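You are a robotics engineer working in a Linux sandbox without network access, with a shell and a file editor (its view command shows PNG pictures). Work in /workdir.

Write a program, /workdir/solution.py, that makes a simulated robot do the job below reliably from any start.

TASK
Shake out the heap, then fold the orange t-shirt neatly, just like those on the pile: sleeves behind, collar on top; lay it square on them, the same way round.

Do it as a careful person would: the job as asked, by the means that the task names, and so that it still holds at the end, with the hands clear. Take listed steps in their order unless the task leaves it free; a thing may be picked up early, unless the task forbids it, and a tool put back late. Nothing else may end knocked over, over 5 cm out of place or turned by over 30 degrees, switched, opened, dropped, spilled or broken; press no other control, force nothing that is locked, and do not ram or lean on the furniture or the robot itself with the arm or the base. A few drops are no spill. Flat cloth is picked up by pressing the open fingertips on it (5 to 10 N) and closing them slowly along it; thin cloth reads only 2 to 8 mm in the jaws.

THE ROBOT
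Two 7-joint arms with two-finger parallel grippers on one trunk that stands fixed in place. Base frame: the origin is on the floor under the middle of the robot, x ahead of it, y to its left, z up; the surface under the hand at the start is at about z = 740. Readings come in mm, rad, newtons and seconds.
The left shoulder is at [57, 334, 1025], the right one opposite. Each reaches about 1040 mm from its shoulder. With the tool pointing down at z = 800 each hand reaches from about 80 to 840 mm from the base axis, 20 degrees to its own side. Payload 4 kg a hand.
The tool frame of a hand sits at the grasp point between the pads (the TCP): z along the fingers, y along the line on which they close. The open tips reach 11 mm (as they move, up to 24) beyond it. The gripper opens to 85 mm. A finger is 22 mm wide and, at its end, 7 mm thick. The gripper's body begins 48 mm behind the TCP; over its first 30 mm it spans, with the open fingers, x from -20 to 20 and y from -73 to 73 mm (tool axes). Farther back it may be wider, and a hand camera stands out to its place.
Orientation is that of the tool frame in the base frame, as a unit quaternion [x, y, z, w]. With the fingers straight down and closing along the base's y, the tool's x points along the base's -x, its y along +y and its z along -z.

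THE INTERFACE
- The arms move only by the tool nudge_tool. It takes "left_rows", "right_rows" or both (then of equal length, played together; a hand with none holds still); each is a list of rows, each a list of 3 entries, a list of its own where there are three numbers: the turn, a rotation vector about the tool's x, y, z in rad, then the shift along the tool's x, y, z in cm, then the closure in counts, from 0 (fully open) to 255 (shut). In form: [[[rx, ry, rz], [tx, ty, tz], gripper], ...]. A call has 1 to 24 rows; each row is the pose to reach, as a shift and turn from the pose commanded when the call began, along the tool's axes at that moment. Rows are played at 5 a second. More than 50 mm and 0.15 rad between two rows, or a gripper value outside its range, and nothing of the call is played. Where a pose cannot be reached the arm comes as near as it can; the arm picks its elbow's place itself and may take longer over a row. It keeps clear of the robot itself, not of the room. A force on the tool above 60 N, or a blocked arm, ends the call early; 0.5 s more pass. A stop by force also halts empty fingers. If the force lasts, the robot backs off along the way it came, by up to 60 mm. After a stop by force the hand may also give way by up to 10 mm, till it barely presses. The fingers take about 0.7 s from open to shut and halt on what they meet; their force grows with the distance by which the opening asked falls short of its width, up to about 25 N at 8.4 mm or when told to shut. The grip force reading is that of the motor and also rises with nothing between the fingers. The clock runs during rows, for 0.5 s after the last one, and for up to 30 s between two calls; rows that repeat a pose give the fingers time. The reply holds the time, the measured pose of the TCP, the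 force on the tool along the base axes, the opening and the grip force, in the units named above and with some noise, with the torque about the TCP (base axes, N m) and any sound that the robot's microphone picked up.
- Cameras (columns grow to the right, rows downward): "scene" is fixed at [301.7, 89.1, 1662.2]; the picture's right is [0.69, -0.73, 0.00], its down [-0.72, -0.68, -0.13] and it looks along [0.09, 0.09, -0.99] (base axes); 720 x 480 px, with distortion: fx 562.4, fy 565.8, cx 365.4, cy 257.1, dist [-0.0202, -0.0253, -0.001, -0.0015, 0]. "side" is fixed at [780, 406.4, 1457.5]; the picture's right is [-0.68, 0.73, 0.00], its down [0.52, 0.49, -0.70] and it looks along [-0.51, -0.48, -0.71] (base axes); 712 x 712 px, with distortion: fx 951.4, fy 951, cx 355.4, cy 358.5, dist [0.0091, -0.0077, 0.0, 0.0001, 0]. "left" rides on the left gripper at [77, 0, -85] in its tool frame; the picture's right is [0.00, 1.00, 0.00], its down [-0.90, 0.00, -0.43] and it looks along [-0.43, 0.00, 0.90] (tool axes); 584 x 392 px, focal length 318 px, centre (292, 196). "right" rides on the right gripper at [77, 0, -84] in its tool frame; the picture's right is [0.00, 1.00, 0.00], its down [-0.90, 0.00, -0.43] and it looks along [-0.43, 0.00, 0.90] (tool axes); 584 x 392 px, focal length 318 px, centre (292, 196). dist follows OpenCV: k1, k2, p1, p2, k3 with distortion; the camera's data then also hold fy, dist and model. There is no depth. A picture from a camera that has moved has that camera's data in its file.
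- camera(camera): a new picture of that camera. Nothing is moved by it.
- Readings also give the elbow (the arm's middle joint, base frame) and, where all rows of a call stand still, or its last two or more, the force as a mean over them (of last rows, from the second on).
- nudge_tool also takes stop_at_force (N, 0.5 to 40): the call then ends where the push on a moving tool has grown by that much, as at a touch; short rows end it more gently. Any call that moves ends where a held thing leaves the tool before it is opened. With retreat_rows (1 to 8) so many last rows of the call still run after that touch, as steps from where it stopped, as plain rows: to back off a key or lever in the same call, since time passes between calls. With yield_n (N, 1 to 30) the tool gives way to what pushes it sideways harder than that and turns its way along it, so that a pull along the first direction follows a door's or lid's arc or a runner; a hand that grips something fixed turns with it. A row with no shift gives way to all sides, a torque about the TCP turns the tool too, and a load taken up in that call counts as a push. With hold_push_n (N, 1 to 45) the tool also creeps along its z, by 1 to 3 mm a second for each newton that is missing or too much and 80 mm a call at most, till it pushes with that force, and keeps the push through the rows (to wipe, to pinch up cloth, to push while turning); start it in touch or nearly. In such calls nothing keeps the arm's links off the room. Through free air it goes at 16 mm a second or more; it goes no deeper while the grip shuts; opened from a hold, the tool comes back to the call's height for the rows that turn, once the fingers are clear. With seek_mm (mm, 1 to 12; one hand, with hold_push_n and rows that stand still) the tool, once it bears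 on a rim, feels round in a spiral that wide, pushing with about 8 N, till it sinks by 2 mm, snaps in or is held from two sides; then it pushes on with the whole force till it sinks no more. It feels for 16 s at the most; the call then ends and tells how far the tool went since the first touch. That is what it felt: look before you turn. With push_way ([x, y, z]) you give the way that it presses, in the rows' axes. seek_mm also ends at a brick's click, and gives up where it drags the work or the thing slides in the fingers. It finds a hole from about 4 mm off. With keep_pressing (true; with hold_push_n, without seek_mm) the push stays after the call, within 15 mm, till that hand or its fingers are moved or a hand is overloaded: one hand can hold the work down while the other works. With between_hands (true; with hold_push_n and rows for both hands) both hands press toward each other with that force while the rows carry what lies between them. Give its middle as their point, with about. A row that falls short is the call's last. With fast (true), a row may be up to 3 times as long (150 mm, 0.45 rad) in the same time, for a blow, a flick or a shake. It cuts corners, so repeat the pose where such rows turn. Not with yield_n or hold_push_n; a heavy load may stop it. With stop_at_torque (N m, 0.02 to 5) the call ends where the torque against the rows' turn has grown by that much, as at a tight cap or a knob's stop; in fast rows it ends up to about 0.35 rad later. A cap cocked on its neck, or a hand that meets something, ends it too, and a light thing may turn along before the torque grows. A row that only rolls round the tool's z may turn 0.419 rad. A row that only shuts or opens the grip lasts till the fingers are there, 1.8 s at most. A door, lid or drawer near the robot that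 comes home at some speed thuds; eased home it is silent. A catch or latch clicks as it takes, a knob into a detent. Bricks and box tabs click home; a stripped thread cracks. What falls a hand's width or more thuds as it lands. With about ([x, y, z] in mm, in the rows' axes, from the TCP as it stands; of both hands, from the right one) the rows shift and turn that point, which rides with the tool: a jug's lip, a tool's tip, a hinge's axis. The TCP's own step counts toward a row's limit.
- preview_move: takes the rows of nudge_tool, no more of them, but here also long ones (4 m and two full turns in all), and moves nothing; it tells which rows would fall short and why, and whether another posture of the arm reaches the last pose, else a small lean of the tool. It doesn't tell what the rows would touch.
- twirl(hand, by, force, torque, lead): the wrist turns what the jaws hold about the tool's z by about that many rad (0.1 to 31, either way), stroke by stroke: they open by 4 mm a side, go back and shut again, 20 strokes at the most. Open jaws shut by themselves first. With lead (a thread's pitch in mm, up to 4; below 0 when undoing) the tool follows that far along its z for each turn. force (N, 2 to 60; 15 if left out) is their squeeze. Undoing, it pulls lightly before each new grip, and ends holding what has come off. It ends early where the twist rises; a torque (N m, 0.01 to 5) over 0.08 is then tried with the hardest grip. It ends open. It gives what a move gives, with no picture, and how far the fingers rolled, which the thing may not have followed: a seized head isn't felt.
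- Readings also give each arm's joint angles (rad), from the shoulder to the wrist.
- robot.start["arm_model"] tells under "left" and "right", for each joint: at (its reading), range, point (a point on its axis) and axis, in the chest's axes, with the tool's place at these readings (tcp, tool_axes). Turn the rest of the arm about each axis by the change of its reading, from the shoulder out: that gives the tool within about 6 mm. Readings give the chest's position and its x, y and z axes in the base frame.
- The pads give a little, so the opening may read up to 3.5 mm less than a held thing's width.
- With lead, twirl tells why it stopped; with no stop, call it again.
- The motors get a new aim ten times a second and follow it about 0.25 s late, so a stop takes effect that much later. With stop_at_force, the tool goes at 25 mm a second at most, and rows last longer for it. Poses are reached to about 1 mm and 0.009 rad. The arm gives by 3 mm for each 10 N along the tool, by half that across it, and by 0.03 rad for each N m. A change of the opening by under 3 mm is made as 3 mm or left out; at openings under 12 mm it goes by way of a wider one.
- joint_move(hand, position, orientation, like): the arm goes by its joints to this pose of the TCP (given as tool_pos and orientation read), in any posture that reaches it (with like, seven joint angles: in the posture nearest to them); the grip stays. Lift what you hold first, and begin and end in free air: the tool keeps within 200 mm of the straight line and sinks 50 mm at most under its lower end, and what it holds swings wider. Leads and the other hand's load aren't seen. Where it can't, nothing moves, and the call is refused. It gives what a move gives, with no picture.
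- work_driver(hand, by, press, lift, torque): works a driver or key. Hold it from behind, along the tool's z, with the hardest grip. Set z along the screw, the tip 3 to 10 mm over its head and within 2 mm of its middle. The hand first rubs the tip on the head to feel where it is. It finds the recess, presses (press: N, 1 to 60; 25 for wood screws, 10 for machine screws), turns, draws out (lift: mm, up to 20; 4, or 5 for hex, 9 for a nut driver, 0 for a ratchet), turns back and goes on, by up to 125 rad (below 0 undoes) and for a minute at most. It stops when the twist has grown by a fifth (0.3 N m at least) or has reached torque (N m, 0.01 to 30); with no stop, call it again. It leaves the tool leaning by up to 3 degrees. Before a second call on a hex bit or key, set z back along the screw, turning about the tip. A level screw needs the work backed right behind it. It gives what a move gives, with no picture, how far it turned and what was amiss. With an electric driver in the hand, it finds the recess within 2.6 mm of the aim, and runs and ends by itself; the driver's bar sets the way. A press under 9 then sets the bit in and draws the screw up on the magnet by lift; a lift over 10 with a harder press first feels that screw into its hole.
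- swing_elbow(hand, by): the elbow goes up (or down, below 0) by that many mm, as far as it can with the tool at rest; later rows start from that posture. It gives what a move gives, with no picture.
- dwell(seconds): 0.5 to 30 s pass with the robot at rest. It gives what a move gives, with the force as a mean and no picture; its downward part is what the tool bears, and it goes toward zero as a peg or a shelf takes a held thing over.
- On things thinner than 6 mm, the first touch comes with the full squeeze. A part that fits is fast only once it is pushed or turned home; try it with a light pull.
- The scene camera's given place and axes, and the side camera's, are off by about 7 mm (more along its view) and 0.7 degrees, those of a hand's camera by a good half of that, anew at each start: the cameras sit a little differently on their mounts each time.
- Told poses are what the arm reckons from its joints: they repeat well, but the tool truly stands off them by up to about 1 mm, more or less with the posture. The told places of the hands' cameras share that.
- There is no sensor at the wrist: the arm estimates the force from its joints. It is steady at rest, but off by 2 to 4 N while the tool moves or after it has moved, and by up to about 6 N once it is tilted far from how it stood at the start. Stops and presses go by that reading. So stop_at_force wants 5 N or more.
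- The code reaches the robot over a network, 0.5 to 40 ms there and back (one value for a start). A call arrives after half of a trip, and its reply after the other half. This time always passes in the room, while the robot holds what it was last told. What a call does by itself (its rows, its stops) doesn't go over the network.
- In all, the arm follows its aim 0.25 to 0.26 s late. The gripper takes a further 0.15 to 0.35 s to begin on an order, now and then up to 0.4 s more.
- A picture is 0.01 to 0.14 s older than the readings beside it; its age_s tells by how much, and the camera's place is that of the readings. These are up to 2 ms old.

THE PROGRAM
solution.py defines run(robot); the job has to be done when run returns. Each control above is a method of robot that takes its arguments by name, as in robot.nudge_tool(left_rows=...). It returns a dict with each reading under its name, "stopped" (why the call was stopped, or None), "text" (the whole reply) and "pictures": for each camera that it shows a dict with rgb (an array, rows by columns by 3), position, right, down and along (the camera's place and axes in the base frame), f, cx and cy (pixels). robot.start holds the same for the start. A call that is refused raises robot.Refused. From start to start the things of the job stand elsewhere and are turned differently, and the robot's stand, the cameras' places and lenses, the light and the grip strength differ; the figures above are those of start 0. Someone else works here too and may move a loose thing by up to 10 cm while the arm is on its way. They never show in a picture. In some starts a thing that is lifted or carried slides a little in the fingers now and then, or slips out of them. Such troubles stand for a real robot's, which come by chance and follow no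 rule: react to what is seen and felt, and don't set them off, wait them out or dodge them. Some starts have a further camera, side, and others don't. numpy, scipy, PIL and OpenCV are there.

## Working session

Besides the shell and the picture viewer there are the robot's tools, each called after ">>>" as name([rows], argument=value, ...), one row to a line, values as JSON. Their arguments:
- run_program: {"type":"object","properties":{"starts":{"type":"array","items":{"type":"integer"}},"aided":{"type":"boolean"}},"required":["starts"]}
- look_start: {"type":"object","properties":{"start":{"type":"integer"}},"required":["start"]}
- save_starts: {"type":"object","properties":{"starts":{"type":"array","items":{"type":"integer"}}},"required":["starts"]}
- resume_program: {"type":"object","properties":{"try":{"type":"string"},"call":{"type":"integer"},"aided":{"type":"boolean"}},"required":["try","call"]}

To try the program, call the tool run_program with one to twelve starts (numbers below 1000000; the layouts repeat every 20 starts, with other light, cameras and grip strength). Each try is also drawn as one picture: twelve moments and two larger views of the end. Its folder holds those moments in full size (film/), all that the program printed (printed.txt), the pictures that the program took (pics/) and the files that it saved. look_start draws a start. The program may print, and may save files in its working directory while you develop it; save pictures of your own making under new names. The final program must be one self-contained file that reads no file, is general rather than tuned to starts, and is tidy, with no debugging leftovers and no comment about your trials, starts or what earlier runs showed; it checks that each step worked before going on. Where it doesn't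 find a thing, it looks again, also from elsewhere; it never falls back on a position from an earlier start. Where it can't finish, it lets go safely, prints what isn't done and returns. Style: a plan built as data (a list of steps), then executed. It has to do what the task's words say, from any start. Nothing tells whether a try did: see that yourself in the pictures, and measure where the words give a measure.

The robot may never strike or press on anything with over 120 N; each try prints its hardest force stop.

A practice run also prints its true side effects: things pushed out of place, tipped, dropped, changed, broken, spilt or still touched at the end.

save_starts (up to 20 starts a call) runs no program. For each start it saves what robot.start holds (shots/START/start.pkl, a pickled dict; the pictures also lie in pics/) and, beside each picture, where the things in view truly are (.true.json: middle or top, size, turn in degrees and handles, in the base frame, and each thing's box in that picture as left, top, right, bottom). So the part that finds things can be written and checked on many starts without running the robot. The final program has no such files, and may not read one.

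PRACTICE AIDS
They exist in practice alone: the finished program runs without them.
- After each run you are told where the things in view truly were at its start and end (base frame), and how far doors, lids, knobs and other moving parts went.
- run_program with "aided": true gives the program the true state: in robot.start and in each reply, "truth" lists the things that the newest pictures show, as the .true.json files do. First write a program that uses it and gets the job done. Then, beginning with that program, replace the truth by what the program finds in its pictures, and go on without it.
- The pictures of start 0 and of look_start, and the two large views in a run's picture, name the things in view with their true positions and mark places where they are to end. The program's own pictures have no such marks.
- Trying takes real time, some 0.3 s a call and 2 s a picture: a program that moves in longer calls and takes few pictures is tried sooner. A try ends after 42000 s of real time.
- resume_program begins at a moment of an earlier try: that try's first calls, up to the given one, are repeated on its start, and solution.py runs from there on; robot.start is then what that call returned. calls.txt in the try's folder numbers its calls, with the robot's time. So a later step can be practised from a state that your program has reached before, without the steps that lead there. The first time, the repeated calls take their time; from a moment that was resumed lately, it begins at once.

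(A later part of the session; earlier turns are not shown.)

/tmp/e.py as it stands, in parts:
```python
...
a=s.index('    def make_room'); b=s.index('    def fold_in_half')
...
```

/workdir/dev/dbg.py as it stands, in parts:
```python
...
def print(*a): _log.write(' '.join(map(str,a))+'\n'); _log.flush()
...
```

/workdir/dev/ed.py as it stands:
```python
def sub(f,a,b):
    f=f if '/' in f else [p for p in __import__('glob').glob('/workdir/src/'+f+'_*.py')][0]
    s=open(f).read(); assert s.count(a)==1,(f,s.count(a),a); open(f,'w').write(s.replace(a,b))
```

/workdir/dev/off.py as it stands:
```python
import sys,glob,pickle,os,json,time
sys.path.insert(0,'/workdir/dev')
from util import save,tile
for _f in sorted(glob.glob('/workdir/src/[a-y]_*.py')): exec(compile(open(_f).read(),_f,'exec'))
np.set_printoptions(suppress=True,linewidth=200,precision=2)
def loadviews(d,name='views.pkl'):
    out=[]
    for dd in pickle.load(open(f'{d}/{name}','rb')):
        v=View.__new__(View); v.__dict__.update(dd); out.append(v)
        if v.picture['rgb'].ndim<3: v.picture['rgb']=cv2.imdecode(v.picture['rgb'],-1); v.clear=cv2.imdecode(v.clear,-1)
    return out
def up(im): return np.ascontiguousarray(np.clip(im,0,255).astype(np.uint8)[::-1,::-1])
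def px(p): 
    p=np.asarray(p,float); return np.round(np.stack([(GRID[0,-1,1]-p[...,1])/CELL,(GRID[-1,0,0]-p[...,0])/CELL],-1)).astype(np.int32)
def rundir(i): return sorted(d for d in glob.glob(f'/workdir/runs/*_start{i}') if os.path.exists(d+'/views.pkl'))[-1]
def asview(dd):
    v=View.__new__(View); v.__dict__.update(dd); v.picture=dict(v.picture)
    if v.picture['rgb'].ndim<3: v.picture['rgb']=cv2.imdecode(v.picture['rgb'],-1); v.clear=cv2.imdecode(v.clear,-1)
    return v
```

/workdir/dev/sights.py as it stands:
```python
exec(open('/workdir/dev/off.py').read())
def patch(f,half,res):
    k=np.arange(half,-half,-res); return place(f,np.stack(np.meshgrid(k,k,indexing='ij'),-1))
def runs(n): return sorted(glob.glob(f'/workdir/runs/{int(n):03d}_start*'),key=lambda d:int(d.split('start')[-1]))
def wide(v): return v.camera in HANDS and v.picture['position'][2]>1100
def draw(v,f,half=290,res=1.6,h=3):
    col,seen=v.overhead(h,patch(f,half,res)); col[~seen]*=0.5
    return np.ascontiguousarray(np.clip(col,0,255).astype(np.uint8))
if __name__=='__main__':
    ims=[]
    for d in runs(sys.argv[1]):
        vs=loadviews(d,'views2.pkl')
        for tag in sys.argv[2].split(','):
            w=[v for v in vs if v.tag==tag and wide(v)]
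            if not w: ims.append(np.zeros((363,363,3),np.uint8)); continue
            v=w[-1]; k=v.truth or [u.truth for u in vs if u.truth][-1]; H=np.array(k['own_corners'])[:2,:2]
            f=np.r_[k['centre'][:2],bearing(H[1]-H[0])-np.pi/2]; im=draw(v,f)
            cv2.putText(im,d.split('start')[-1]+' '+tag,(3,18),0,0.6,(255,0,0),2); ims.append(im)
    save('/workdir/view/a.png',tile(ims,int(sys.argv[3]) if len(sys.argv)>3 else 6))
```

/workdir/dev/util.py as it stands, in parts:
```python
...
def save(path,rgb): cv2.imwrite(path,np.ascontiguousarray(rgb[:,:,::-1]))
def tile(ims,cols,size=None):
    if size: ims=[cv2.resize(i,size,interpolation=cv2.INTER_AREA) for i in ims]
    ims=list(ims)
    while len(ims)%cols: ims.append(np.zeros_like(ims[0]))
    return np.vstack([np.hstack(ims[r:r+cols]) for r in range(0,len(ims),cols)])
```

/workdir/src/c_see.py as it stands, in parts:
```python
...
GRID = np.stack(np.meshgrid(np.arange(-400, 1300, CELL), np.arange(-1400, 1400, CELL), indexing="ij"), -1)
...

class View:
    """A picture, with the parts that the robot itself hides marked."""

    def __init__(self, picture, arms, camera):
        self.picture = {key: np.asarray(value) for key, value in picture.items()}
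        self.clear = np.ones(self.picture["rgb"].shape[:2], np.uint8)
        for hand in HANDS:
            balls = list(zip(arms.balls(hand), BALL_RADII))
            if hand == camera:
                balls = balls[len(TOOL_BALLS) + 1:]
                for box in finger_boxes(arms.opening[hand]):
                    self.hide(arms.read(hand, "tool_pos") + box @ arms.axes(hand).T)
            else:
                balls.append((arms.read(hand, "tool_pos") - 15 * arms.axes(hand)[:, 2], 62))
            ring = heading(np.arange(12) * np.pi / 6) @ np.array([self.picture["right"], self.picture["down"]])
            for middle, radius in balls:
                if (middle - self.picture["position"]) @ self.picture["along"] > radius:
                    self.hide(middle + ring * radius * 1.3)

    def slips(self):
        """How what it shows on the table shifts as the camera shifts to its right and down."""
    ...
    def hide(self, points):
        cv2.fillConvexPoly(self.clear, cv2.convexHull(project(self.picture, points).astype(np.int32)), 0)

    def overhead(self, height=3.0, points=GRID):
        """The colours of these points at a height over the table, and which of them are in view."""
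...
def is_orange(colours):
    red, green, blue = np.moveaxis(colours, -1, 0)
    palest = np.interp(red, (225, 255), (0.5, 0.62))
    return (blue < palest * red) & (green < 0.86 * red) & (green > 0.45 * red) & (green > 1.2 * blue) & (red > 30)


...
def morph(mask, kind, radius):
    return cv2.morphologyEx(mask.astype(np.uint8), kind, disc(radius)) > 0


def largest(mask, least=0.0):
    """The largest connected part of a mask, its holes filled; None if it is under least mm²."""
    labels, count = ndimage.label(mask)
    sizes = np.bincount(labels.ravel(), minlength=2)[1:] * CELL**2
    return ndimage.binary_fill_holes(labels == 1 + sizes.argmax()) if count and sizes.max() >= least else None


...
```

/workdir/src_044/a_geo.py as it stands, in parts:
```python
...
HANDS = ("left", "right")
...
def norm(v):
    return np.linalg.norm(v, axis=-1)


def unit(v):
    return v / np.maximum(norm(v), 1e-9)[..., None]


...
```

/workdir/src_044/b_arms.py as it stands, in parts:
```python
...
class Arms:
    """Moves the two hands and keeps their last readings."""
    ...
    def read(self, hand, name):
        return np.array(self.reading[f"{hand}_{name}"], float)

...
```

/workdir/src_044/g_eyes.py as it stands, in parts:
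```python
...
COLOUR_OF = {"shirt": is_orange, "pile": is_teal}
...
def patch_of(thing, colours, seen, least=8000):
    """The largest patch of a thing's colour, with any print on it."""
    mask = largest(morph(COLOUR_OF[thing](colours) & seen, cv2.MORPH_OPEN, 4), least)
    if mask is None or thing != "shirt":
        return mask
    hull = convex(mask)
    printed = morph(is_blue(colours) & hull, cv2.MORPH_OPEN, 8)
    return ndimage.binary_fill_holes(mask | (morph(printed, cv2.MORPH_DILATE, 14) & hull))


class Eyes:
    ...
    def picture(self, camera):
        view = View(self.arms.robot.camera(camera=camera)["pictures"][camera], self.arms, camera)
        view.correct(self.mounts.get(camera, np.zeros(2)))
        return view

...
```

```bash
cd /workdir && cat > dev/w1.py <<'E'
exec(open('/workdir/dev/sights.py').read().split("if __name__")[0])
rows=[]; done=set()
for n in (45,44,34,33,32,30,29,28,26,25):
  for d in runs(n):
    s=d.split('start')[-1]
    if s in done or not os.path.exists(d+'/views2.pkl') or s=='124': continue
    done.add(s)
    vs=pickle.load(open(d+'/views2.pkl','rb')); room=pickle.load(open(d+'/state.pkl','rb'))[0]
    if room.shape!=GRID.shape[:2]: continue
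    for cam in HANDS:
        w=[v for v in vs if v['camera']==cam and v['picture']['position'][2]>1100 and v.get('tip') is not None and v['tip'][6]>80][:40:5]
        r=[]
        for v in map(asview,w):
            rgb=v.picture['rgb'].astype(float)
            col,seen=v.overhead(0,GRID[::4,::4]); o=is_orange(col)
            t=seen&(room[::4,::4]>20)&~ndimage.binary_dilation(o,iterations=4)&(col.max(-1)<252)
            o=ndimage.binary_erosion(o,iterations=2)&seen&(room[::4,::4]>20)
            if t.sum()<200 or o.sum()<50: continue
            f=np.vstack([rgb[345:385,60:100].reshape(-1,3),rgb[345:385,484:524].reshape(-1,3)])
            r.append(np.r_[np.median(col[t],0)-2,np.median(col[o],0)-2,f.mean(0)])
        if r: rows.append((s,cam,np.array(r)))
pickle.dump(rows,open('/tmp/w1.pkl','wb'))
E
time python dev/w1.py; python - <<'E'
import pickle,numpy as np
np.set_printoptions(precision=2,suppress=True,linewidth=200)
rows=pickle.load(open('/tmp/w1.pkl','rb')); print(len(rows))
ch=lambda c:np.log(c[...,[0,2]]/c[...,1:2])
A=np.array([np.r_[ch(r[:,:3]).mean(0),ch(r[:,3:6]).mean(0),ch(r[:,6:]).mean(0),ch(r[:,:3]).std(0),ch(r[:,6:]).std(0),r[:,7].mean()] for _,_,r in rows])
print(np.percentile(A,[0,5,50,95,100],axis=0))
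print('table-finger',np.percentile(A[:,:2]-A[:,4:6],[0,5,50,95,100],axis=0).T)
print('shirt-table',np.percentile(A[:,2:4]-A[:,:2],[0,5,50,95,100],axis=0).T)
print('shirt-finger',np.percentile(A[:,2:4]-A[:,4:6],[0,5,50,95,100],axis=0).T)
E
```

```text
102
[[-0.15 -0.05  0.27 -0.78 -0.18 -0.1   0.    0.    0.    0.   19.46]
 [-0.08 -0.01  0.32 -0.73 -0.08 -0.05  0.    0.    0.    0.   27.16]
 [-0.03  0.03  0.38 -0.65 -0.01  0.02  0.    0.    0.    0.01 41.23]
 [ 0.02  0.09  0.44 -0.58  0.06  0.09  0.    0.01  0.02  0.02 57.54]
 [ 0.09  0.14  0.49 -0.56  0.15  0.16  0.01  0.01  0.05  0.04 89.48]]
table-finger [[-0.07 -0.05 -0.02  0.01  0.03]
 [-0.05 -0.01  0.01  0.06  0.1 ]]
shirt-table [[ 0.37  0.38  0.41  0.44  0.46]
 [-0.75 -0.73 -0.7  -0.65 -0.61]]
shirt-finger [[ 0.34  0.35  0.39  0.42  0.45]
 [-0.73 -0.71 -0.68 -0.63 -0.6 ]]
real	0m7.089s
user	0m5.106s
sys	0m1.121s
```

```bash
cd /workdir && python - <<'E'
import cv2,numpy as np,glob
np.set_printoptions(precision=2,suppress=True,linewidth=200)
ch=lambda c:np.log(c[...,[0,2]]/c[...,1:2])
def fin(p):
    rgb=cv2.imread(p)[...,::-1].astype(float)
    f=np.vstack([rgb[345:385,60:100].reshape(-1,3),rgb[345:385,484:524].reshape(-1,3)]).mean(0); return np.r_[f,ch(f)]
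for p in sorted(glob.glob('runs/045_start124/pics/*_left.png'))[:8]+sorted(glob.glob('runs/045_start124/pics/*_right.png')): print(p[-14:],fin(p))
R={}
for p in glob.glob('runs/*/pics/000_left.png')+glob.glob('runs/*/pics/000_right.png')+glob.glob('shots/*/pics/000_left.png')+glob.glob('shots/*/pics/000_right.png'):
    R[p.split('/')[1].split('start')[-1],p[-8:-4]]=fin(p)
print(len(R))
for k in sorted(R,key=lambda k:-np.hypot(*R[k][3:]))[:12]: print(k,R[k])
E
```

```text
s/000_left.png [30.69 21.24 15.99  0.37 -0.28]
s/005_left.png [48.24 37.76 33.19  0.24 -0.13]
s/007_left.png [41.93 32.25 27.9   0.26 -0.15]
s/009_left.png [37.92 28.65 24.39  0.28 -0.16]
s/012_left.png [42.61 32.72 28.4   0.26 -0.14]
s/014_left.png [35.23 26.22 21.75  0.3  -0.19]
s/016_left.png [45.6  35.03 30.09  0.26 -0.15]
s/019_left.png [53.66 42.5  37.9   0.23 -0.11]
/000_right.png [23.62 22.38 20.86  0.05 -0.07]
/025_right.png [27.36 28.26 27.99 -0.03 -0.01]
/028_right.png [55.1  56.39 57.79 -0.02  0.02]
/030_right.png [43.14 44.19 44.6  -0.02  0.01]
152
('124', 'left') [30.69 21.24 15.99  0.37 -0.28]
('62', 'left') [13.59 11.2   9.09  0.19 -0.21]
('10', 'ight') [13.33 10.97  9.19  0.2  -0.18]
('7', 'left') [16.48 13.7  11.39  0.19 -0.18]
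('62', 'ight') [34.18 28.94 23.9   0.17 -0.19]
('118', 'left') [17.08 14.76 12.07  0.15 -0.2 ]
('102', 'left') [32.27 27.14 22.74  0.17 -0.18]
('74', 'ight') [16.6  13.79 11.75  0.19 -0.16]
('7', 'ight') [18.41 15.17 13.12  0.19 -0.15]
('108', 'left') [30.83 26.77 22.01  0.14 -0.2 ]
('116', 'left') [14.62 12.29 10.43  0.17 -0.16]
('74', 'left') [11.6   9.97  8.32  0.15 -0.18]
```

>>> save_starts(starts=[1000,1001,1002,1003,1004,1005,1006,1007,1008,1009,1010,1011,1012,1013,1014,1015,1016,1017,1018,1019])

```text
shots/1000: start.pkl, pics/000_scene.true.json, pics/000_right.true.json, pics/000_left.true.json, pics/000_side.true.json
shots/1001: start.pkl, pics/000_scene.true.json, pics/000_right.true.json, pics/000_left.true.json, pics/000_side.true.json
shots/1002: start.pkl, pics/000_scene.true.json, pics/000_right.true.json, pics/000_left.true.json, pics/000_side.true.json
shots/1003: start.pkl, pics/000_scene.true.json, pics/000_right.true.json, pics/000_left.true.json, pics/000_side.true.json
shots/1004: start.pkl, pics/000_scene.true.json, pics/000_right.true.json, pics/000_left.true.json, pics/000_side.true.json
shots/1005: start.pkl, pics/000_scene.true.json, pics/000_right.true.json, pics/000_left.true.json, pics/000_side.true.json
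shots/1006: start.pkl, pics/000_scene.true.json, pics/000_right.true.json, pics/000_left.true.json, pics/000_side.true.json
shots/1007: start.pkl, pics/000_scene.true.json, pics/000_right.true.json, pics/000_left.true.json, pics/000_side.true.json
shots/1008: start.pkl, pics/000_scene.true.json, pics/000_right.true.json, pics/000_left.true.json, pics/000_side.true.json
shots/1009: start.pkl, pics/000_scene.true.json, pics/000_right.true.json, pics/000_left.true.json, pics/000_side.true.json
shots/1010: start.pkl, pics/000_scene.true.json, pics/000_right.true.json, pics/000_left.true.json, pics/000_side.true.json
shots/1011: start.pkl, pics/000_scene.true.json, pics/000_right.true.json, pics/000_left.true.json, pics/000_side.true.json
shots/1012: start.pkl, pics/000_scene.true.json, pics/000_right.true.json, pics/000_left.true.json, pics/000_side.true.json
shots/1013: start.pkl, pics/000_scene.true.json, pics/000_right.true.json, pics/000_left.true.json, pics/000_side.true.json
shots/1014: start.pkl, pics/000_scene.true.json, pics/000_right.true.json, pics/000_left.true.json, pics/000_side.true.json
shots/1015: start.pkl, pics/000_scene.true.json, pics/000_right.true.json, pics/000_left.true.json, pics/000_side.true.json
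shots/1016: start.pkl, pics/000_scene.true.json, pics/000_right.true.json, pics/000_left.true.json, pics/000_side.true.json
shots/1017: start.pkl, pics/000_scene.true.json, pics/000_right.true.json, pics/000_left.true.json, pics/000_side.true.json
shots/1018: start.pkl, pics/000_scene.true.json, pics/000_right.true.json, pics/000_left.true.json, pics/000_side.true.json
shots/1019: start.pkl, pics/000_scene.true.json, pics/000_right.true.json, pics/000_left.true.json, pics/000_side.true.json
```

>>> save_starts(starts=[1020,1021,1022,1023,1024,1025,1026,1027,1028,1029,1030,1031,1032,1033,1034,1035,1036,1037,1038,1039])

```text
shots/1020: start.pkl, pics/000_scene.true.json, pics/000_right.true.json, pics/000_left.true.json, pics/000_side.true.json
shots/1021: start.pkl, pics/000_scene.true.json, pics/000_right.true.json, pics/000_left.true.json, pics/000_side.true.json
shots/1022: start.pkl, pics/000_scene.true.json, pics/000_right.true.json, pics/000_left.true.json, pics/000_side.true.json
shots/1023: start.pkl, pics/000_scene.true.json, pics/000_right.true.json, pics/000_left.true.json, pics/000_side.true.json
shots/1024: start.pkl, pics/000_scene.true.json, pics/000_right.true.json, pics/000_left.true.json, pics/000_side.true.json
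shots/1025: start.pkl, pics/000_scene.true.json, pics/000_right.true.json, pics/000_left.true.json, pics/000_side.true.json
shots/1026: start.pkl, pics/000_scene.true.json, pics/000_right.true.json, pics/000_left.true.json, pics/000_side.true.json
shots/1027: start.pkl, pics/000_scene.true.json, pics/000_right.true.json, pics/000_left.true.json, pics/000_side.true.json
shots/1028: start.pkl, pics/000_scene.true.json, pics/000_right.true.json, pics/000_left.true.json, pics/000_side.true.json
shots/1029: start.pkl, pics/000_scene.true.json, pics/000_right.true.json, pics/000_left.true.json, pics/000_side.true.json
shots/1030: start.pkl, pics/000_scene.true.json, pics/000_right.true.json, pics/000_left.true.json, pics/000_side.true.json
shots/1031: start.pkl, pics/000_scene.true.json, pics/000_right.true.json, pics/000_left.true.json, pics/000_side.true.json
shots/1032: start.pkl, pics/000_scene.true.json, pics/000_right.true.json, pics/000_left.true.json, pics/000_side.true.json
shots/1033: start.pkl, pics/000_scene.true.json, pics/000_right.true.json, pics/000_left.true.json, pics/000_side.true.json
shots/1034: start.pkl, pics/000_scene.true.json, pics/000_right.true.json, pics/000_left.true.json, pics/000_side.true.json
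shots/1035: start.pkl, pics/000_scene.true.json, pics/000_right.true.json, pics/000_left.true.json, pics/000_side.true.json
shots/1036: start.pkl, pics/000_scene.true.json, pics/000_right.true.json, pics/000_left.true.json, pics/000_side.true.json
shots/1037: start.pkl, pics/000_scene.true.json, pics/000_right.true.json, pics/000_left.true.json, pics/000_side.true.json
shots/1038: start.pkl, pics/000_scene.true.json, pics/000_right.true.json, pics/000_left.true.json, pics/000_side.true.json
shots/1039: start.pkl, pics/000_scene.true.json, pics/000_right.true.json, pics/000_left.true.json, pics/000_side.true.json
```

>>> save_starts(starts=[1040,1041,1042,1043,1044,1045,1046,1047,1048,1049,1050,1051,1052,1053,1054,1055,1056,1057,1058,124])

```text
shots/1040: start.pkl, pics/000_scene.true.json, pics/000_right.true.json, pics/000_left.true.json, pics/000_side.true.json
shots/1041: start.pkl, pics/000_scene.true.json, pics/000_right.true.json, pics/000_left.true.json, pics/000_side.true.json
shots/1042: start.pkl, pics/000_scene.true.json, pics/000_right.true.json, pics/000_left.true.json, pics/000_side.true.json
shots/1043: start.pkl, pics/000_scene.true.json, pics/000_right.true.json, pics/000_left.true.json, pics/000_side.true.json
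shots/1044: start.pkl, pics/000_scene.true.json, pics/000_right.true.json, pics/000_left.true.json, pics/000_side.true.json
shots/1045: start.pkl, pics/000_scene.true.json, pics/000_right.true.json, pics/000_left.true.json, pics/000_side.true.json
shots/1046: start.pkl, pics/000_scene.true.json, pics/000_right.true.json, pics/000_left.true.json, pics/000_side.true.json
shots/1047: start.pkl, pics/000_scene.true.json, pics/000_right.true.json, pics/000_left.true.json, pics/000_side.true.json
shots/1048: start.pkl, pics/000_scene.true.json, pics/000_right.true.json, pics/000_left.true.json, pics/000_side.true.json
shots/1049: start.pkl, pics/000_scene.true.json, pics/000_right.true.json, pics/000_left.true.json, pics/000_side.true.json
shots/1050: start.pkl, pics/000_scene.true.json, pics/000_right.true.json, pics/000_left.true.json, pics/000_side.true.json
shots/1051: start.pkl, pics/000_scene.true.json, pics/000_right.true.json, pics/000_left.true.json, pics/000_side.true.json
shots/1052: start.pkl, pics/000_scene.true.json, pics/000_right.true.json, pics/000_left.true.json, pics/000_side.true.json
shots/1053: start.pkl, pics/000_scene.true.json, pics/000_right.true.json, pics/000_left.true.json, pics/000_side.true.json
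shots/1054: start.pkl, pics/000_scene.true.json, pics/000_right.true.json, pics/000_left.true.json, pics/000_side.true.json
shots/1055: start.pkl, pics/000_scene.true.json, pics/000_right.true.json, pics/000_left.true.json, pics/000_side.true.json
shots/1056: start.pkl, pics/000_scene.true.json, pics/000_right.true.json, pics/000_left.true.json, pics/000_side.true.json
shots/1057: start.pkl, pics/000_scene.true.json, pics/000_right.true.json, pics/000_left.true.json, pics/000_side.true.json
shots/1058: start.pkl, pics/000_scene.true.json, pics/000_right.true.json, pics/000_left.true.json, pics/000_side.true.json
shots/124: start.pkl, pics/000_scene.true.json, pics/000_right.true.json, pics/000_left.true.json, pics/000_side.true.json
```

```bash
cd /workdir && cp -r src src_045 && cat dev/ed.py && python - <<'E'
exec(open('dev/ed.py').read())
sub('c','''class View:
    """A picture, with the parts that the robot itself hides marked."""
''','''def white_balanced(rgb, neutral):
    """A picture without its colour cast, which the greys tell: the pixels tinted much like these neutral ones."""
    shade = np.log(cv2.blur(rgb, (5, 5)) + 8.0)
    tints = shade - shade.mean(-1, keepdims=True)
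    cast = np.median(tints[neutral], axis=0) if neutral.any() else np.zeros(3)
    tints = tints[rgb.max(-1) < 250][::7]
    for _ in range(4):
        cast = np.median(np.vstack([cast, tints[norm(tints - cast) < 0.09]]), axis=0)
    return np.minimum(rgb * np.exp(cast.max() - cast), 255).astype(np.uint8)


class View:
    """A picture in true colours, with the parts that the robot itself hides marked."""
''')
sub('c','''                    self.hide(middle + ring * radius * 1.3)
''','''                    self.hide(middle + ring * radius * 1.3)
        self.picture["rgb"] = white_balanced(self.picture["rgb"], self.clear == 0)
''')
E
cat > dev/w2.py <<'E'
exec(open('/workdir/dev/off.py').read())
class R: pass
wb=white_balanced; out=[]
def spy(rgb,n):
    r=wb(rgb,n); k=(r.max(-1)<250)&(rgb.min(-1)>30); out.append(r[k].mean(0)/rgb[k].mean(0)); return r
white_balanced=spy
for d in sorted(glob.glob('/workdir/shots/*'),key=lambda d:int(d.split('/')[-1])):
    r=R(); r.start=pickle.load(open(d+'/start.pkl','rb')); arms=Arms(r); tr={}
    for f in glob.glob(d+'/pics/*.true.json'):
        t=json.load(open(f)); t=t.get('things',t) if isinstance(t,dict) else t
        for k in t:
            if 'orange' in k['name'] and 'shirt' in k['name']: tr['shirt']=np.array(k['centre'][:2])
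            if 'teal' in k['name']: tr['pile']=np.array(k['centre'][:2])
    for cam,p in r.start['pictures'].items():
        v=View(p,arms,cam); col,seen=v.overhead(30); msg=''
        for thing in tr:
            m=morph(COLOUR_OF[thing](col)&seen,cv2.MORPH_OPEN,4); near=norm(GRID-tr[thing])<220
            far=largest(m&~near,3000)
            if far is not None: msg+=f' {thing} false {far.sum()*4} at {GRID[far].mean(0).round()} true {(m&near).sum()*4}'
        if msg or out[-1].max()>1.3: print(d.split('/')[-1],cam,out[-1],msg)
E
time python dev/w2.py
```

```text
def sub(f,a,b):
    f=f if '/' in f else [p for p in __import__('glob').glob('/workdir/src/'+f+'_*.py')][0]
    s=open(f).read(); assert s.count(a)==1,(f,s.count(a),a); open(f,'w').write(s.replace(a,b))
10 right [1.   1.02 1.02]  shirt false 3212 at [602. 196.] true 26608
124 left [1.   1.28 1.51] 
1015 side [1.11 1.07 1.  ]  shirt false 15892 at [-309. 1268.] true 27936
1016 side [1.   1.02 1.  ]  shirt false 3232 at [699. 271.] true 26704
1017 side [1.1  1.07 1.  ]  shirt false 12440 at [-307. -913.] true 34728
1028 side [1.04 1.03 1.  ]  shirt false 3344 at [574. 268.] true 17980
1030 side [1.05 1.03 1.  ]  shirt false 3092 at [596. 193.] true 24152
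1034 right [1.02 1.02 1.  ]  shirt false 3108 at [ 580. -183.] true 26068
1049 left [1.   1.13 1.32] 
1056 right [1.03 1.03 1.  ]  shirt false 3440 at [702. 288.] true 24976
1057 right [1.05 1.04 1.  ]  shirt false 3572 at [ 805. -300.] true 26164
real	0m54.825s
user	0m53.827s
sys	0m2.878s
```

```bash
cd /workdir && cat > dev/w3.py <<'E'
exec(open('/workdir/dev/off.py').read())
class R: pass
ims=[]
for s,cam in (('1015','side'),('1017','side'),('124','left'),('1049','left')):
    r=R(); r.start=pickle.load(open(f'/workdir/shots/{s}/start.pkl','rb')); v=View(r.start['pictures'][cam],Arms(r),cam)
    im=v.picture['rgb'].copy(); o=is_orange(im.astype(np.float32)+2); im[o&~ndimage.binary_erosion(o)]=(0,255,0); ims.append(cv2.resize(im,(500,400)))
for v in [asview(v) for v in pickle.load(open('/workdir/runs/045_start124/views2.pkl','rb'))[2:13:10]]:
    im=white_balanced(v.picture['rgb'],v.clear==0); o=is_orange(im.astype(np.float32)+2); im[o&~ndimage.binary_erosion(o)]=(0,255,0); ims.append(cv2.resize(im,(500,400)))
save('/workdir/view/a.png',tile(ims,3))
E
python dev/w3.py
```

```text
(no output)
```

View /workdir/view/a.png

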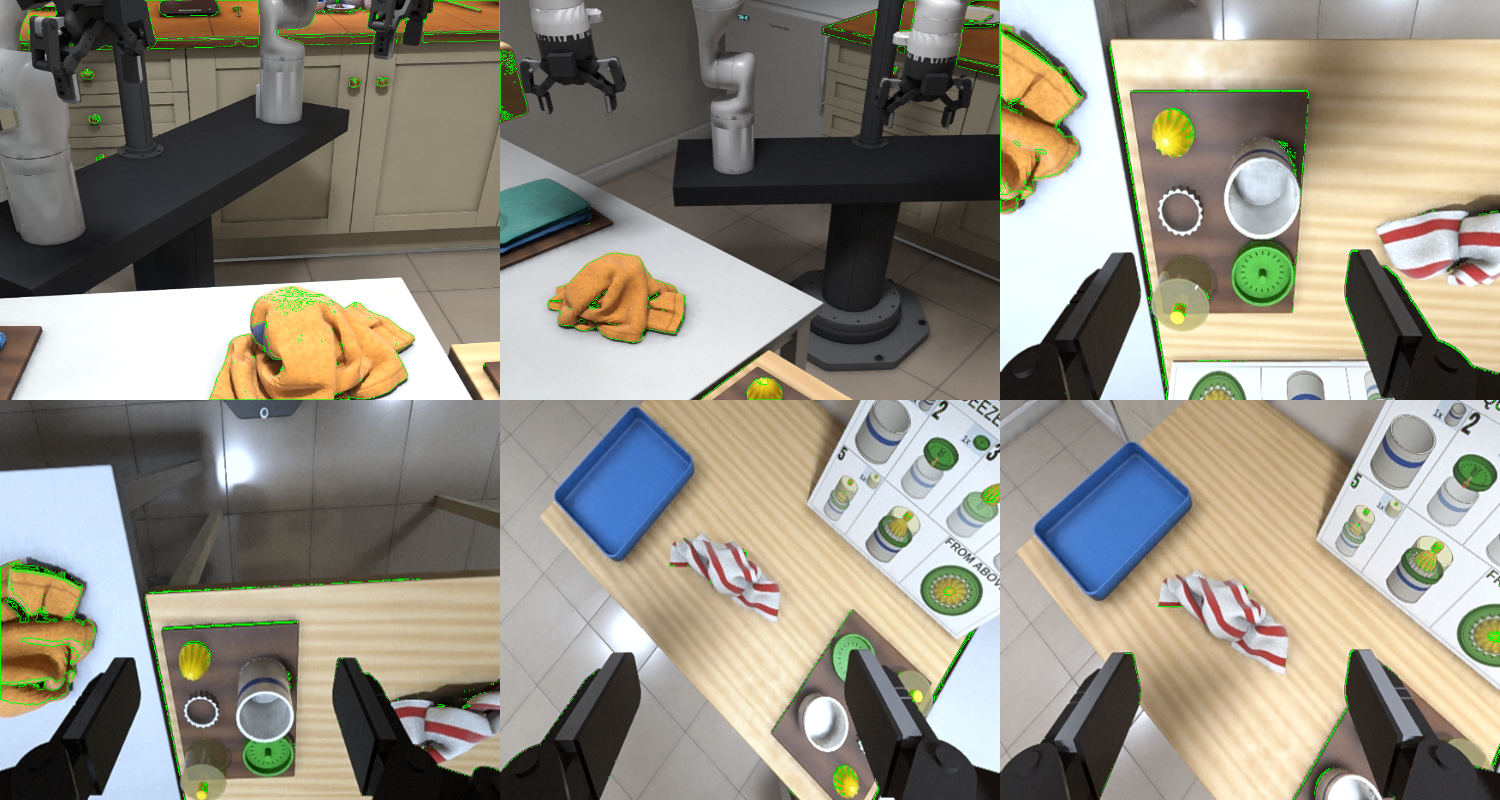

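```bash
cd /workdir && cat > dev/w4.py <<'E'
exec(open('/workdir/dev/sights.py').read().split("if __name__")[0])
rows=[]; done=set(); ch=lambda c:np.log(c[...,[0,2]]/c[...,1:2])
for n in (45,44,34,33,32,30,29,28,26,25):
  for d in runs(n):
    s=d.split('start')[-1]
    if s in done or not os.path.exists(d+'/views2.pkl') or s=='124': continue
    done.add(s)
    vs=pickle.load(open(d+'/views2.pkl','rb')); room=pickle.load(open(d+'/state.pkl','rb'))[0]
    if room.shape!=GRID.shape[:2]: continue
    for cam in HANDS:
        w=[v for v in vs if v['camera']==cam and v['picture']['position'][2]>1100 and v.get('tip') is not None and v['tip'][6]>80][::4]
        for v in map(asview,w):
            col,seen=v.overhead(0,GRID[::2,::2]); o=is_orange(col)
            t=seen&(room[::2,::2]>20)&~ndimage.binary_dilation(o,iterations=8)&(col.max(-1)<240)
            if t.sum()<800 or o.sum()<200: continue
            v.picture['rgb']=white_balanced(v.picture['rgb'],v.clear==0); c2,_=v.overhead(0,GRID[::2,::2]); o2=is_orange(c2); k=seen&(room[::2,::2]>20)
            rows.append(np.r_[ch(np.median(col[t],0)),ch(np.median(c2[t],0)),(o2&k).sum()/max((o&k).sum(),1) if (o&k).sum()>500 else 1,int(s)])
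A=np.array(rows); print(len(A)); np.set_printoptions(precision=3); print(np.percentile(A[:,:5],[0,1,5,50,95,99,100],axis=0)); print(A[np.argsort(A[:,4])[:5]])
E
python dev/w4.py; python - <<'E'
exec(open('/workdir/dev/ed.py').read())
sub('c','''    return np.minimum(rgb * np.exp(cast.max() - cast), 255).astype(np.uint8)''','''    cast = unit(cast) * max(norm(cast) - 0.06, 0)
    return np.minimum(rgb * np.exp(cast.max() - cast), 255).astype(np.uint8)''')
sub('c','A picture without its colour cast, which the greys tell: the pixels tinted much like these neutral ones.','A picture rid of any strong colour cast, told by its greys: the pixels tinted much like these neutral ones.')
E
python dev/w4.py
```

```text
420
[[-0.145 -0.054 -0.093 -0.027  0.964]
 [-0.099 -0.036 -0.066 -0.005  0.988]
 [-0.082 -0.019 -0.01   0.     0.995]
 [-0.029  0.036 -0.005  0.005  1.006]
 [ 0.023  0.088  0.005  0.011  1.059]
 [ 0.046  0.135  0.006  0.072  1.132]
 [ 0.095  0.139  0.009  0.104  1.444]]
[[  0.      0.04   -0.078   0.073   0.964 100.   ]
 [ -0.08    0.084  -0.005   0.01    0.982  70.   ]
 [ -0.045   0.059  -0.093   0.104   0.985  98.   ]
 [ -0.044   0.042  -0.067   0.08    0.986  72.   ]
 [  0.091  -0.054   0.004  -0.004   0.987  60.   ]]
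420
[[-0.145 -0.054 -0.087 -0.036  0.989]
 [-0.099 -0.036 -0.069 -0.031  0.999]
 [-0.082 -0.019 -0.055 -0.019  1.   ]
 [-0.029  0.036 -0.028  0.036  1.   ]
 [ 0.023  0.088  0.023  0.063  1.033]
 [ 0.046  0.135  0.046  0.069  1.102]
 [ 0.095  0.139  0.061  0.084  1.364]]
[[  0.      0.04   -0.027   0.064   0.989 100.   ]
 [  0.091  -0.054   0.058  -0.033   0.995  60.   ]
 [ -0.025   0.019  -0.044   0.051   0.997 138.   ]
 [  0.091  -0.051   0.056  -0.029   0.998  60.   ]
 [ -0.056   0.017  -0.056   0.03    0.999  78.   ]]
```

```bash
cd /workdir && python - <<'E'
exec(open('/workdir/dev/ed.py').read())
sub('c','''    cast = unit(cast) * max(norm(cast) - 0.06, 0)
''','')
sub('c','A picture rid of any strong colour cast, told','A picture rid of its colour cast, told')
s=open('/workdir/dev/w4.py').read()
s=s.replace("            rows.append(","            if (o&k).sum()>500 and (o2&k).sum()>1.1*(o&k).sum():\n                im=v.picture['rgb'].copy(); q=is_orange(im.astype(np.float32)+2); im[q&~ndimage.binary_erosion(q)]=(0,255,0); ims.append(cv2.resize(im,(500,336)))\n            rows.append(").replace("rows=[];","rows=[]; ims=[];")+"save('/workdir/view/a.png',tile(ims[:9],3))\n"
open('/workdir/dev/w4.py','w').write(s)
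E
python dev/w4.py >/dev/null
```

```text
(no output)
```

View /workdir/view/a.png

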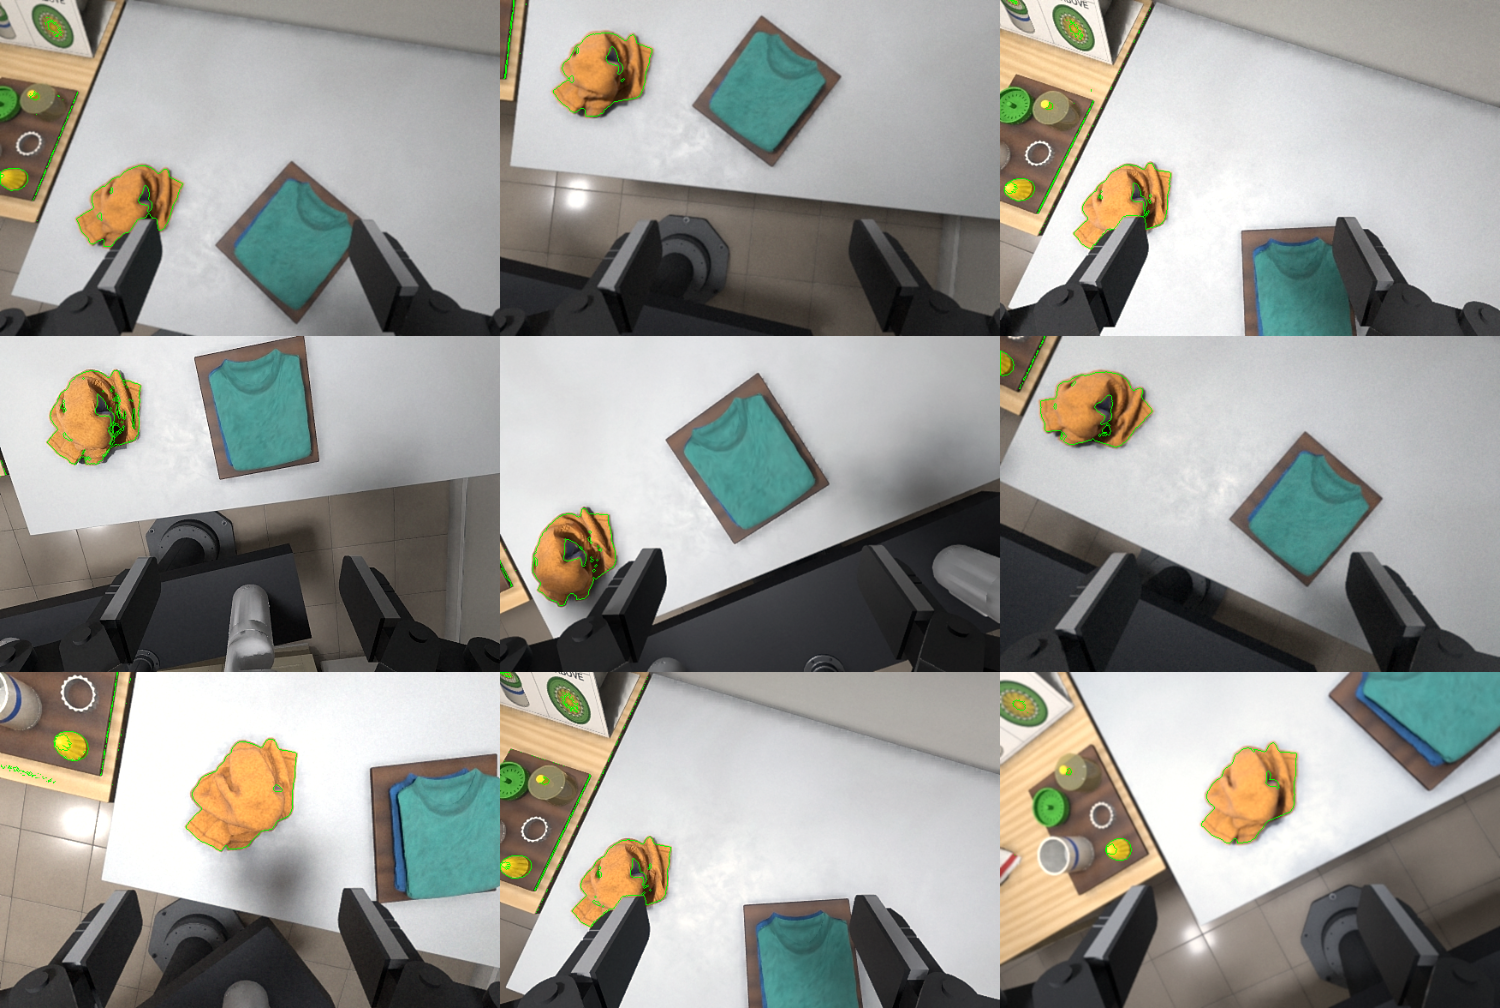

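```bash
cd /workdir && python - <<'E'
exec(open('/workdir/dev/ed.py').read())
sub('g','''    """The largest patch of a thing's colour, with any print on it."""
    mask = largest(morph(COLOUR_OF[thing](colours) & seen, cv2.MORPH_OPEN, 4), least)''','''    """The largest patch of a thing's colour in front of the robot, with any print on it."""
    mask = largest(morph(COLOUR_OF[thing](colours) & seen & (GRID[..., 0] > 0), cv2.MORPH_OPEN, 4), least)''')
E
sed -n '/== make_room/,$p' runs/045_start138/log.txt | cut -c1-230; cat dev/k1.py; python - <<'E'
exec(open('/workdir/dev/sights.py').read().split("if __name__")[0])
vs=[asview(v) for v in pickle.load(open('/workdir/runs/045_start138/views2.pkl','rb')) if v['tag'] in('fold_in_half','line_up')]
save('/workdir/view/a.png',tile([v.picture['rgb'] for v in vs[:6]],3))
E
```

```text
== make_room
flat [393.76 601.55  -0.84] 1.6305064 [] L [91. 93. 94. 93. 91. 89. 88. 86.] R [86. 89. 93. 93. 96. 96. 98. 96.]
NOTE [-22,-15,-17]
cost 2.7 slide the shirt [258.96 486.35  -0.49]
JOB l [454. 535.] [ 0.52 -0.3   0.    0.45] lean 0.30>0.30 r [621. 348.] [1.83 0.   0.   0.45] lean 0.61>0.51
[ 41] approach t 236.3 l p[453 534 855] F[1.5, 0.9, -0.1] w75.9 r p[621 349 859] F[0.0, -2.3, 0.2] w77.3
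[ 22] press t 238.4 l p[454 535 746] F[-0.6, 1.3, 6.5] w76.7 r p[621 350 752] F[-0.8, -1.7, 5.7] w67.2
[ 49] carry t 239.9 l p[340 445 746] F[2.8, 2.3, 6.6] w77.3 r p[560 326 748] F[0.7, -1.6, 6.6] w75.6
[ 57] let_go t 243.6 l p[337 446 900] F[1.3, 0.0, 0.6] w85.1 r p[556 326 897] F[2.0, -1.1, -0.4] w85.1
flat [260.38 479.98  -0.48] 2.0987287 [] L [94. 97. 95. 95. 92. 90. 86. 85.] R [85. 89. 91. 96. 94. 95. 97. 97.]
== fold_in_half
flat [260.42 480.67  -0.48] 2.126624 [] L [96. 96. 97. 94. 92. 89. 86. 86.] R [86. 88. 91. 94. 94. 95. 98. 95.]
cost 2.0 fold the shirt in half
JOB l [649. 347.] [ 0.   -0.3   0.    0.45] lean 0.31>0.46 r [588. 230.] [0.   0.   1.   0.45] lean 0.28>0.31
[ 22] approach t 256.9 l p[649 347 854] F[0.1, 0.8, -1.0] w44.5 r p[588 230 855] F[0.6, -1.1, 0.2] w44.0
[ 20] press t 258.6 l p[648 347 746] F[-1.2, 1.0, 4.7] w44.5 r p[588 230 745] F[0.3, -1.3, 5.4] w44.5
[ 86] pinch t 262.1 l p[630 357 746] F[2.4, -0.6, 6.0] w6.4 r p[570 241 746] F[2.3, -2.6, 3.9] w2.0
[102] carry t 267.3 l p[288 545 761] F[1.6, 1.6, 1.3] w5.9 r p[228 428 756] F[-0.1, -0.5, 1.1] w0.8
[ 33] let_go t 270.3 l p[257 562 894] F[-0.1, 1.5, -1.0] w58.0 r p[195 446 894] F[-0.4, -2.3, -0.5] w58.0
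== line_up
While about to turn it the same way round as the pile: the front of the folded shirt does not show
Not done: turn it the same way round as the pile; lay it on the pile; pat it smooth; see that it lies neat and square, and stand back
exec(open('/workdir/dev/sights.py').read().split("if __name__")[0])
ims=[]
for n in sys.argv[1].split(','):
  for d in runs(n):
    s=d.split('start')[-1]
    if sys.argv[2]!='all' and s not in sys.argv[2].split(','): continue
    vs=pickle.load(open(d+'/views2.pkl','rb')); w=[v for v in vs if v['tag']=='fold_in_half' and v['look']=='see_flat']
    if not w: continue
    v=asview(w[0]); st=pickle.load(open(d+'/state.pkl','rb')); ch=Chart(); ch.room,ch.to_things=st[:2]; ch.to_edge=clearance(convex(ch.room>0))
    m=patch_of('shirt',*v.overhead(5)); a,b=strip_axis(m,v.frame,(350,50))
    c,job=share_out(half_tracks(v.frame,a,b),4,ch)
    print(s,v.frame.round(2),round(c,1),*[f"{h[0]} {t[0,:2].round()} {st_} lean {norm(follow(h,t[1],*st_[:3])[4:6]):.2f}" for h,(t,st_) in job.items()])
    f=np.r_[place(v.frame,(350,0)),v.frame[2]]; half=130; N=300; im=np.ascontiguousarray(draw(v,f,half,2*half/N,5)[:N,:N]); k=N/2/half
    for h,P in poses_of(job,slice(2)).items():
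        for p,col in zip(P,((255,0,0),(0,0,255))):
            for sd in (1,-1):
                q=place(p[[0,1,3]],np.array([(-11,p[6]/2),(11,p[6]/2),(11,p[6]/2+7),(-11,p[6]/2+7)])*[1,sd]); q=local(f,q)
                cv2.polylines(im,[(N/2-q[:,::-1]*k).astype(np.int32)],True,col,1)
    cv2.putText(im,s,(3,18),0,0.6,(255,0,0),2); ims.append(im)
save('/workdir/view/a.png',tile(ims,6))
```

View /workdir/view/a.png

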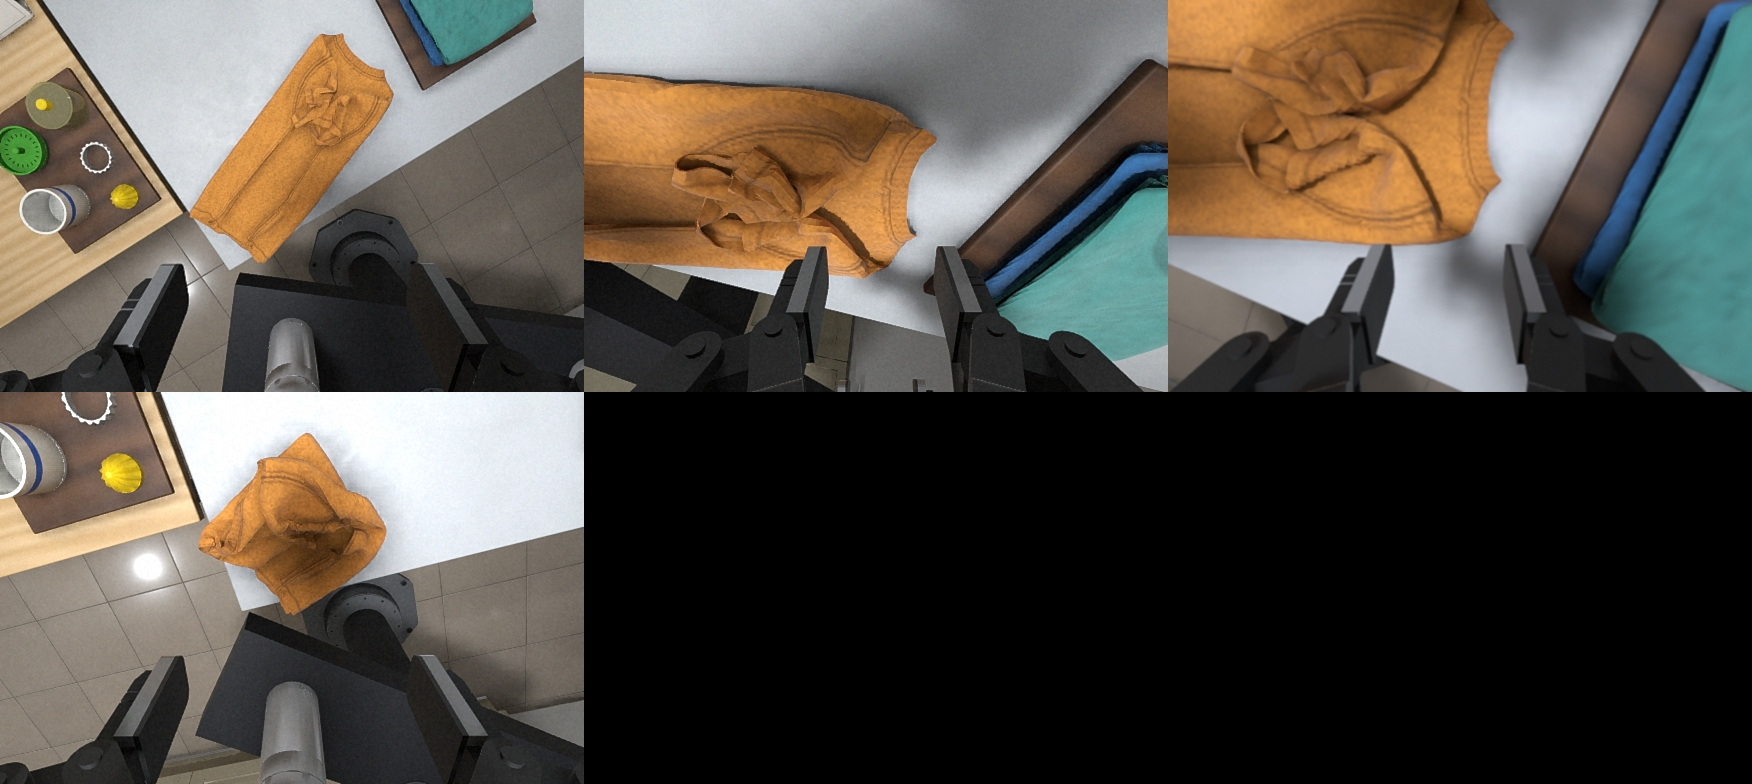

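```bash
cd /workdir && cat > dev/w5.py <<'E'
import glob,re,sys,collections
T=collections.defaultdict(list)
for n in sys.argv[1].split(','):
  for d in sorted(glob.glob(f'/workdir/runs/{int(n):03d}_start*')):
    tag=None; cur=None
    for l in open(d+'/log.txt'):
        if l.startswith('=='): tag=l.split()[1]
        elif l.startswith('JOB'): hands=re.findall(r' ([lr]) \[',l); cur=None
        elif re.match(r'\[.*\] (pinch|carry|let_go)',l):
            w=dict(zip('lr',map(float,re.findall(r' w([-0-9.]+)',l)))); k=l.split('] ',1)[1].split()[0]
            if k=='pinch': cur={h:[w[h]] for h in hands}
            elif k=='carry' and cur: [cur[h].append(w[h]) for h in hands]
            elif k=='let_go' and cur:
                for h in cur: T[tag].append((cur[h][0],cur[h][-1],d.split('/')[-1].replace('_start','/')+h))
                cur=None
for tag,v in T.items():
    v.sort(); a=[x[0] for x in v]; print(tag,len(v),'quantiles',[a[int(q*(len(a)-1))] for q in (0.1,0.25,0.5,0.75,0.9,1)]); print('  low',v[:10]); print('  lowend',sorted(v,key=lambda x:x[1])[:6])
E
python dev/w5.py 32,33,34,44,45; grep -h "stopped\|leaves\|left the" runs/04[45]*/log.txt | sort | uniq -c | head; grep -n "" runs/045_start138/calls.txt | tail -14 | cut -c1-200
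```

```text
      1    !move stopped in row 8 (left hand): the arm was blocked (hand on the other arm) {'left': 50} fast [ 1.02  0.95 -0.09  0.91 -0.39  0.8   0.8 ]
101:101 248.7 s camera
102:102 252.6 s nudge_tool
103:103 255.0 s nudge_tool
104:104 256.9 s nudge_tool
105:105 256.9 s camera
106:106 257.0 s camera
107:107 258.6 s nudge_tool
108:108 262.1 s nudge_tool
109:109 267.3 s nudge_tool
110:110 270.3 s nudge_tool
111:111 273.4 s nudge_tool
112:112 275.5 s nudge_tool
113:113 275.5 s camera
114:114 277.7 s nudge_toolTraceback (most recent call last):
  File "/workdir/dev/w5.py", line 11, in <module>
    if k=='pinch': cur={h:[w[h]] for h in hands}
                                          ^^^^^
NameError: name 'hands' is not defined
```

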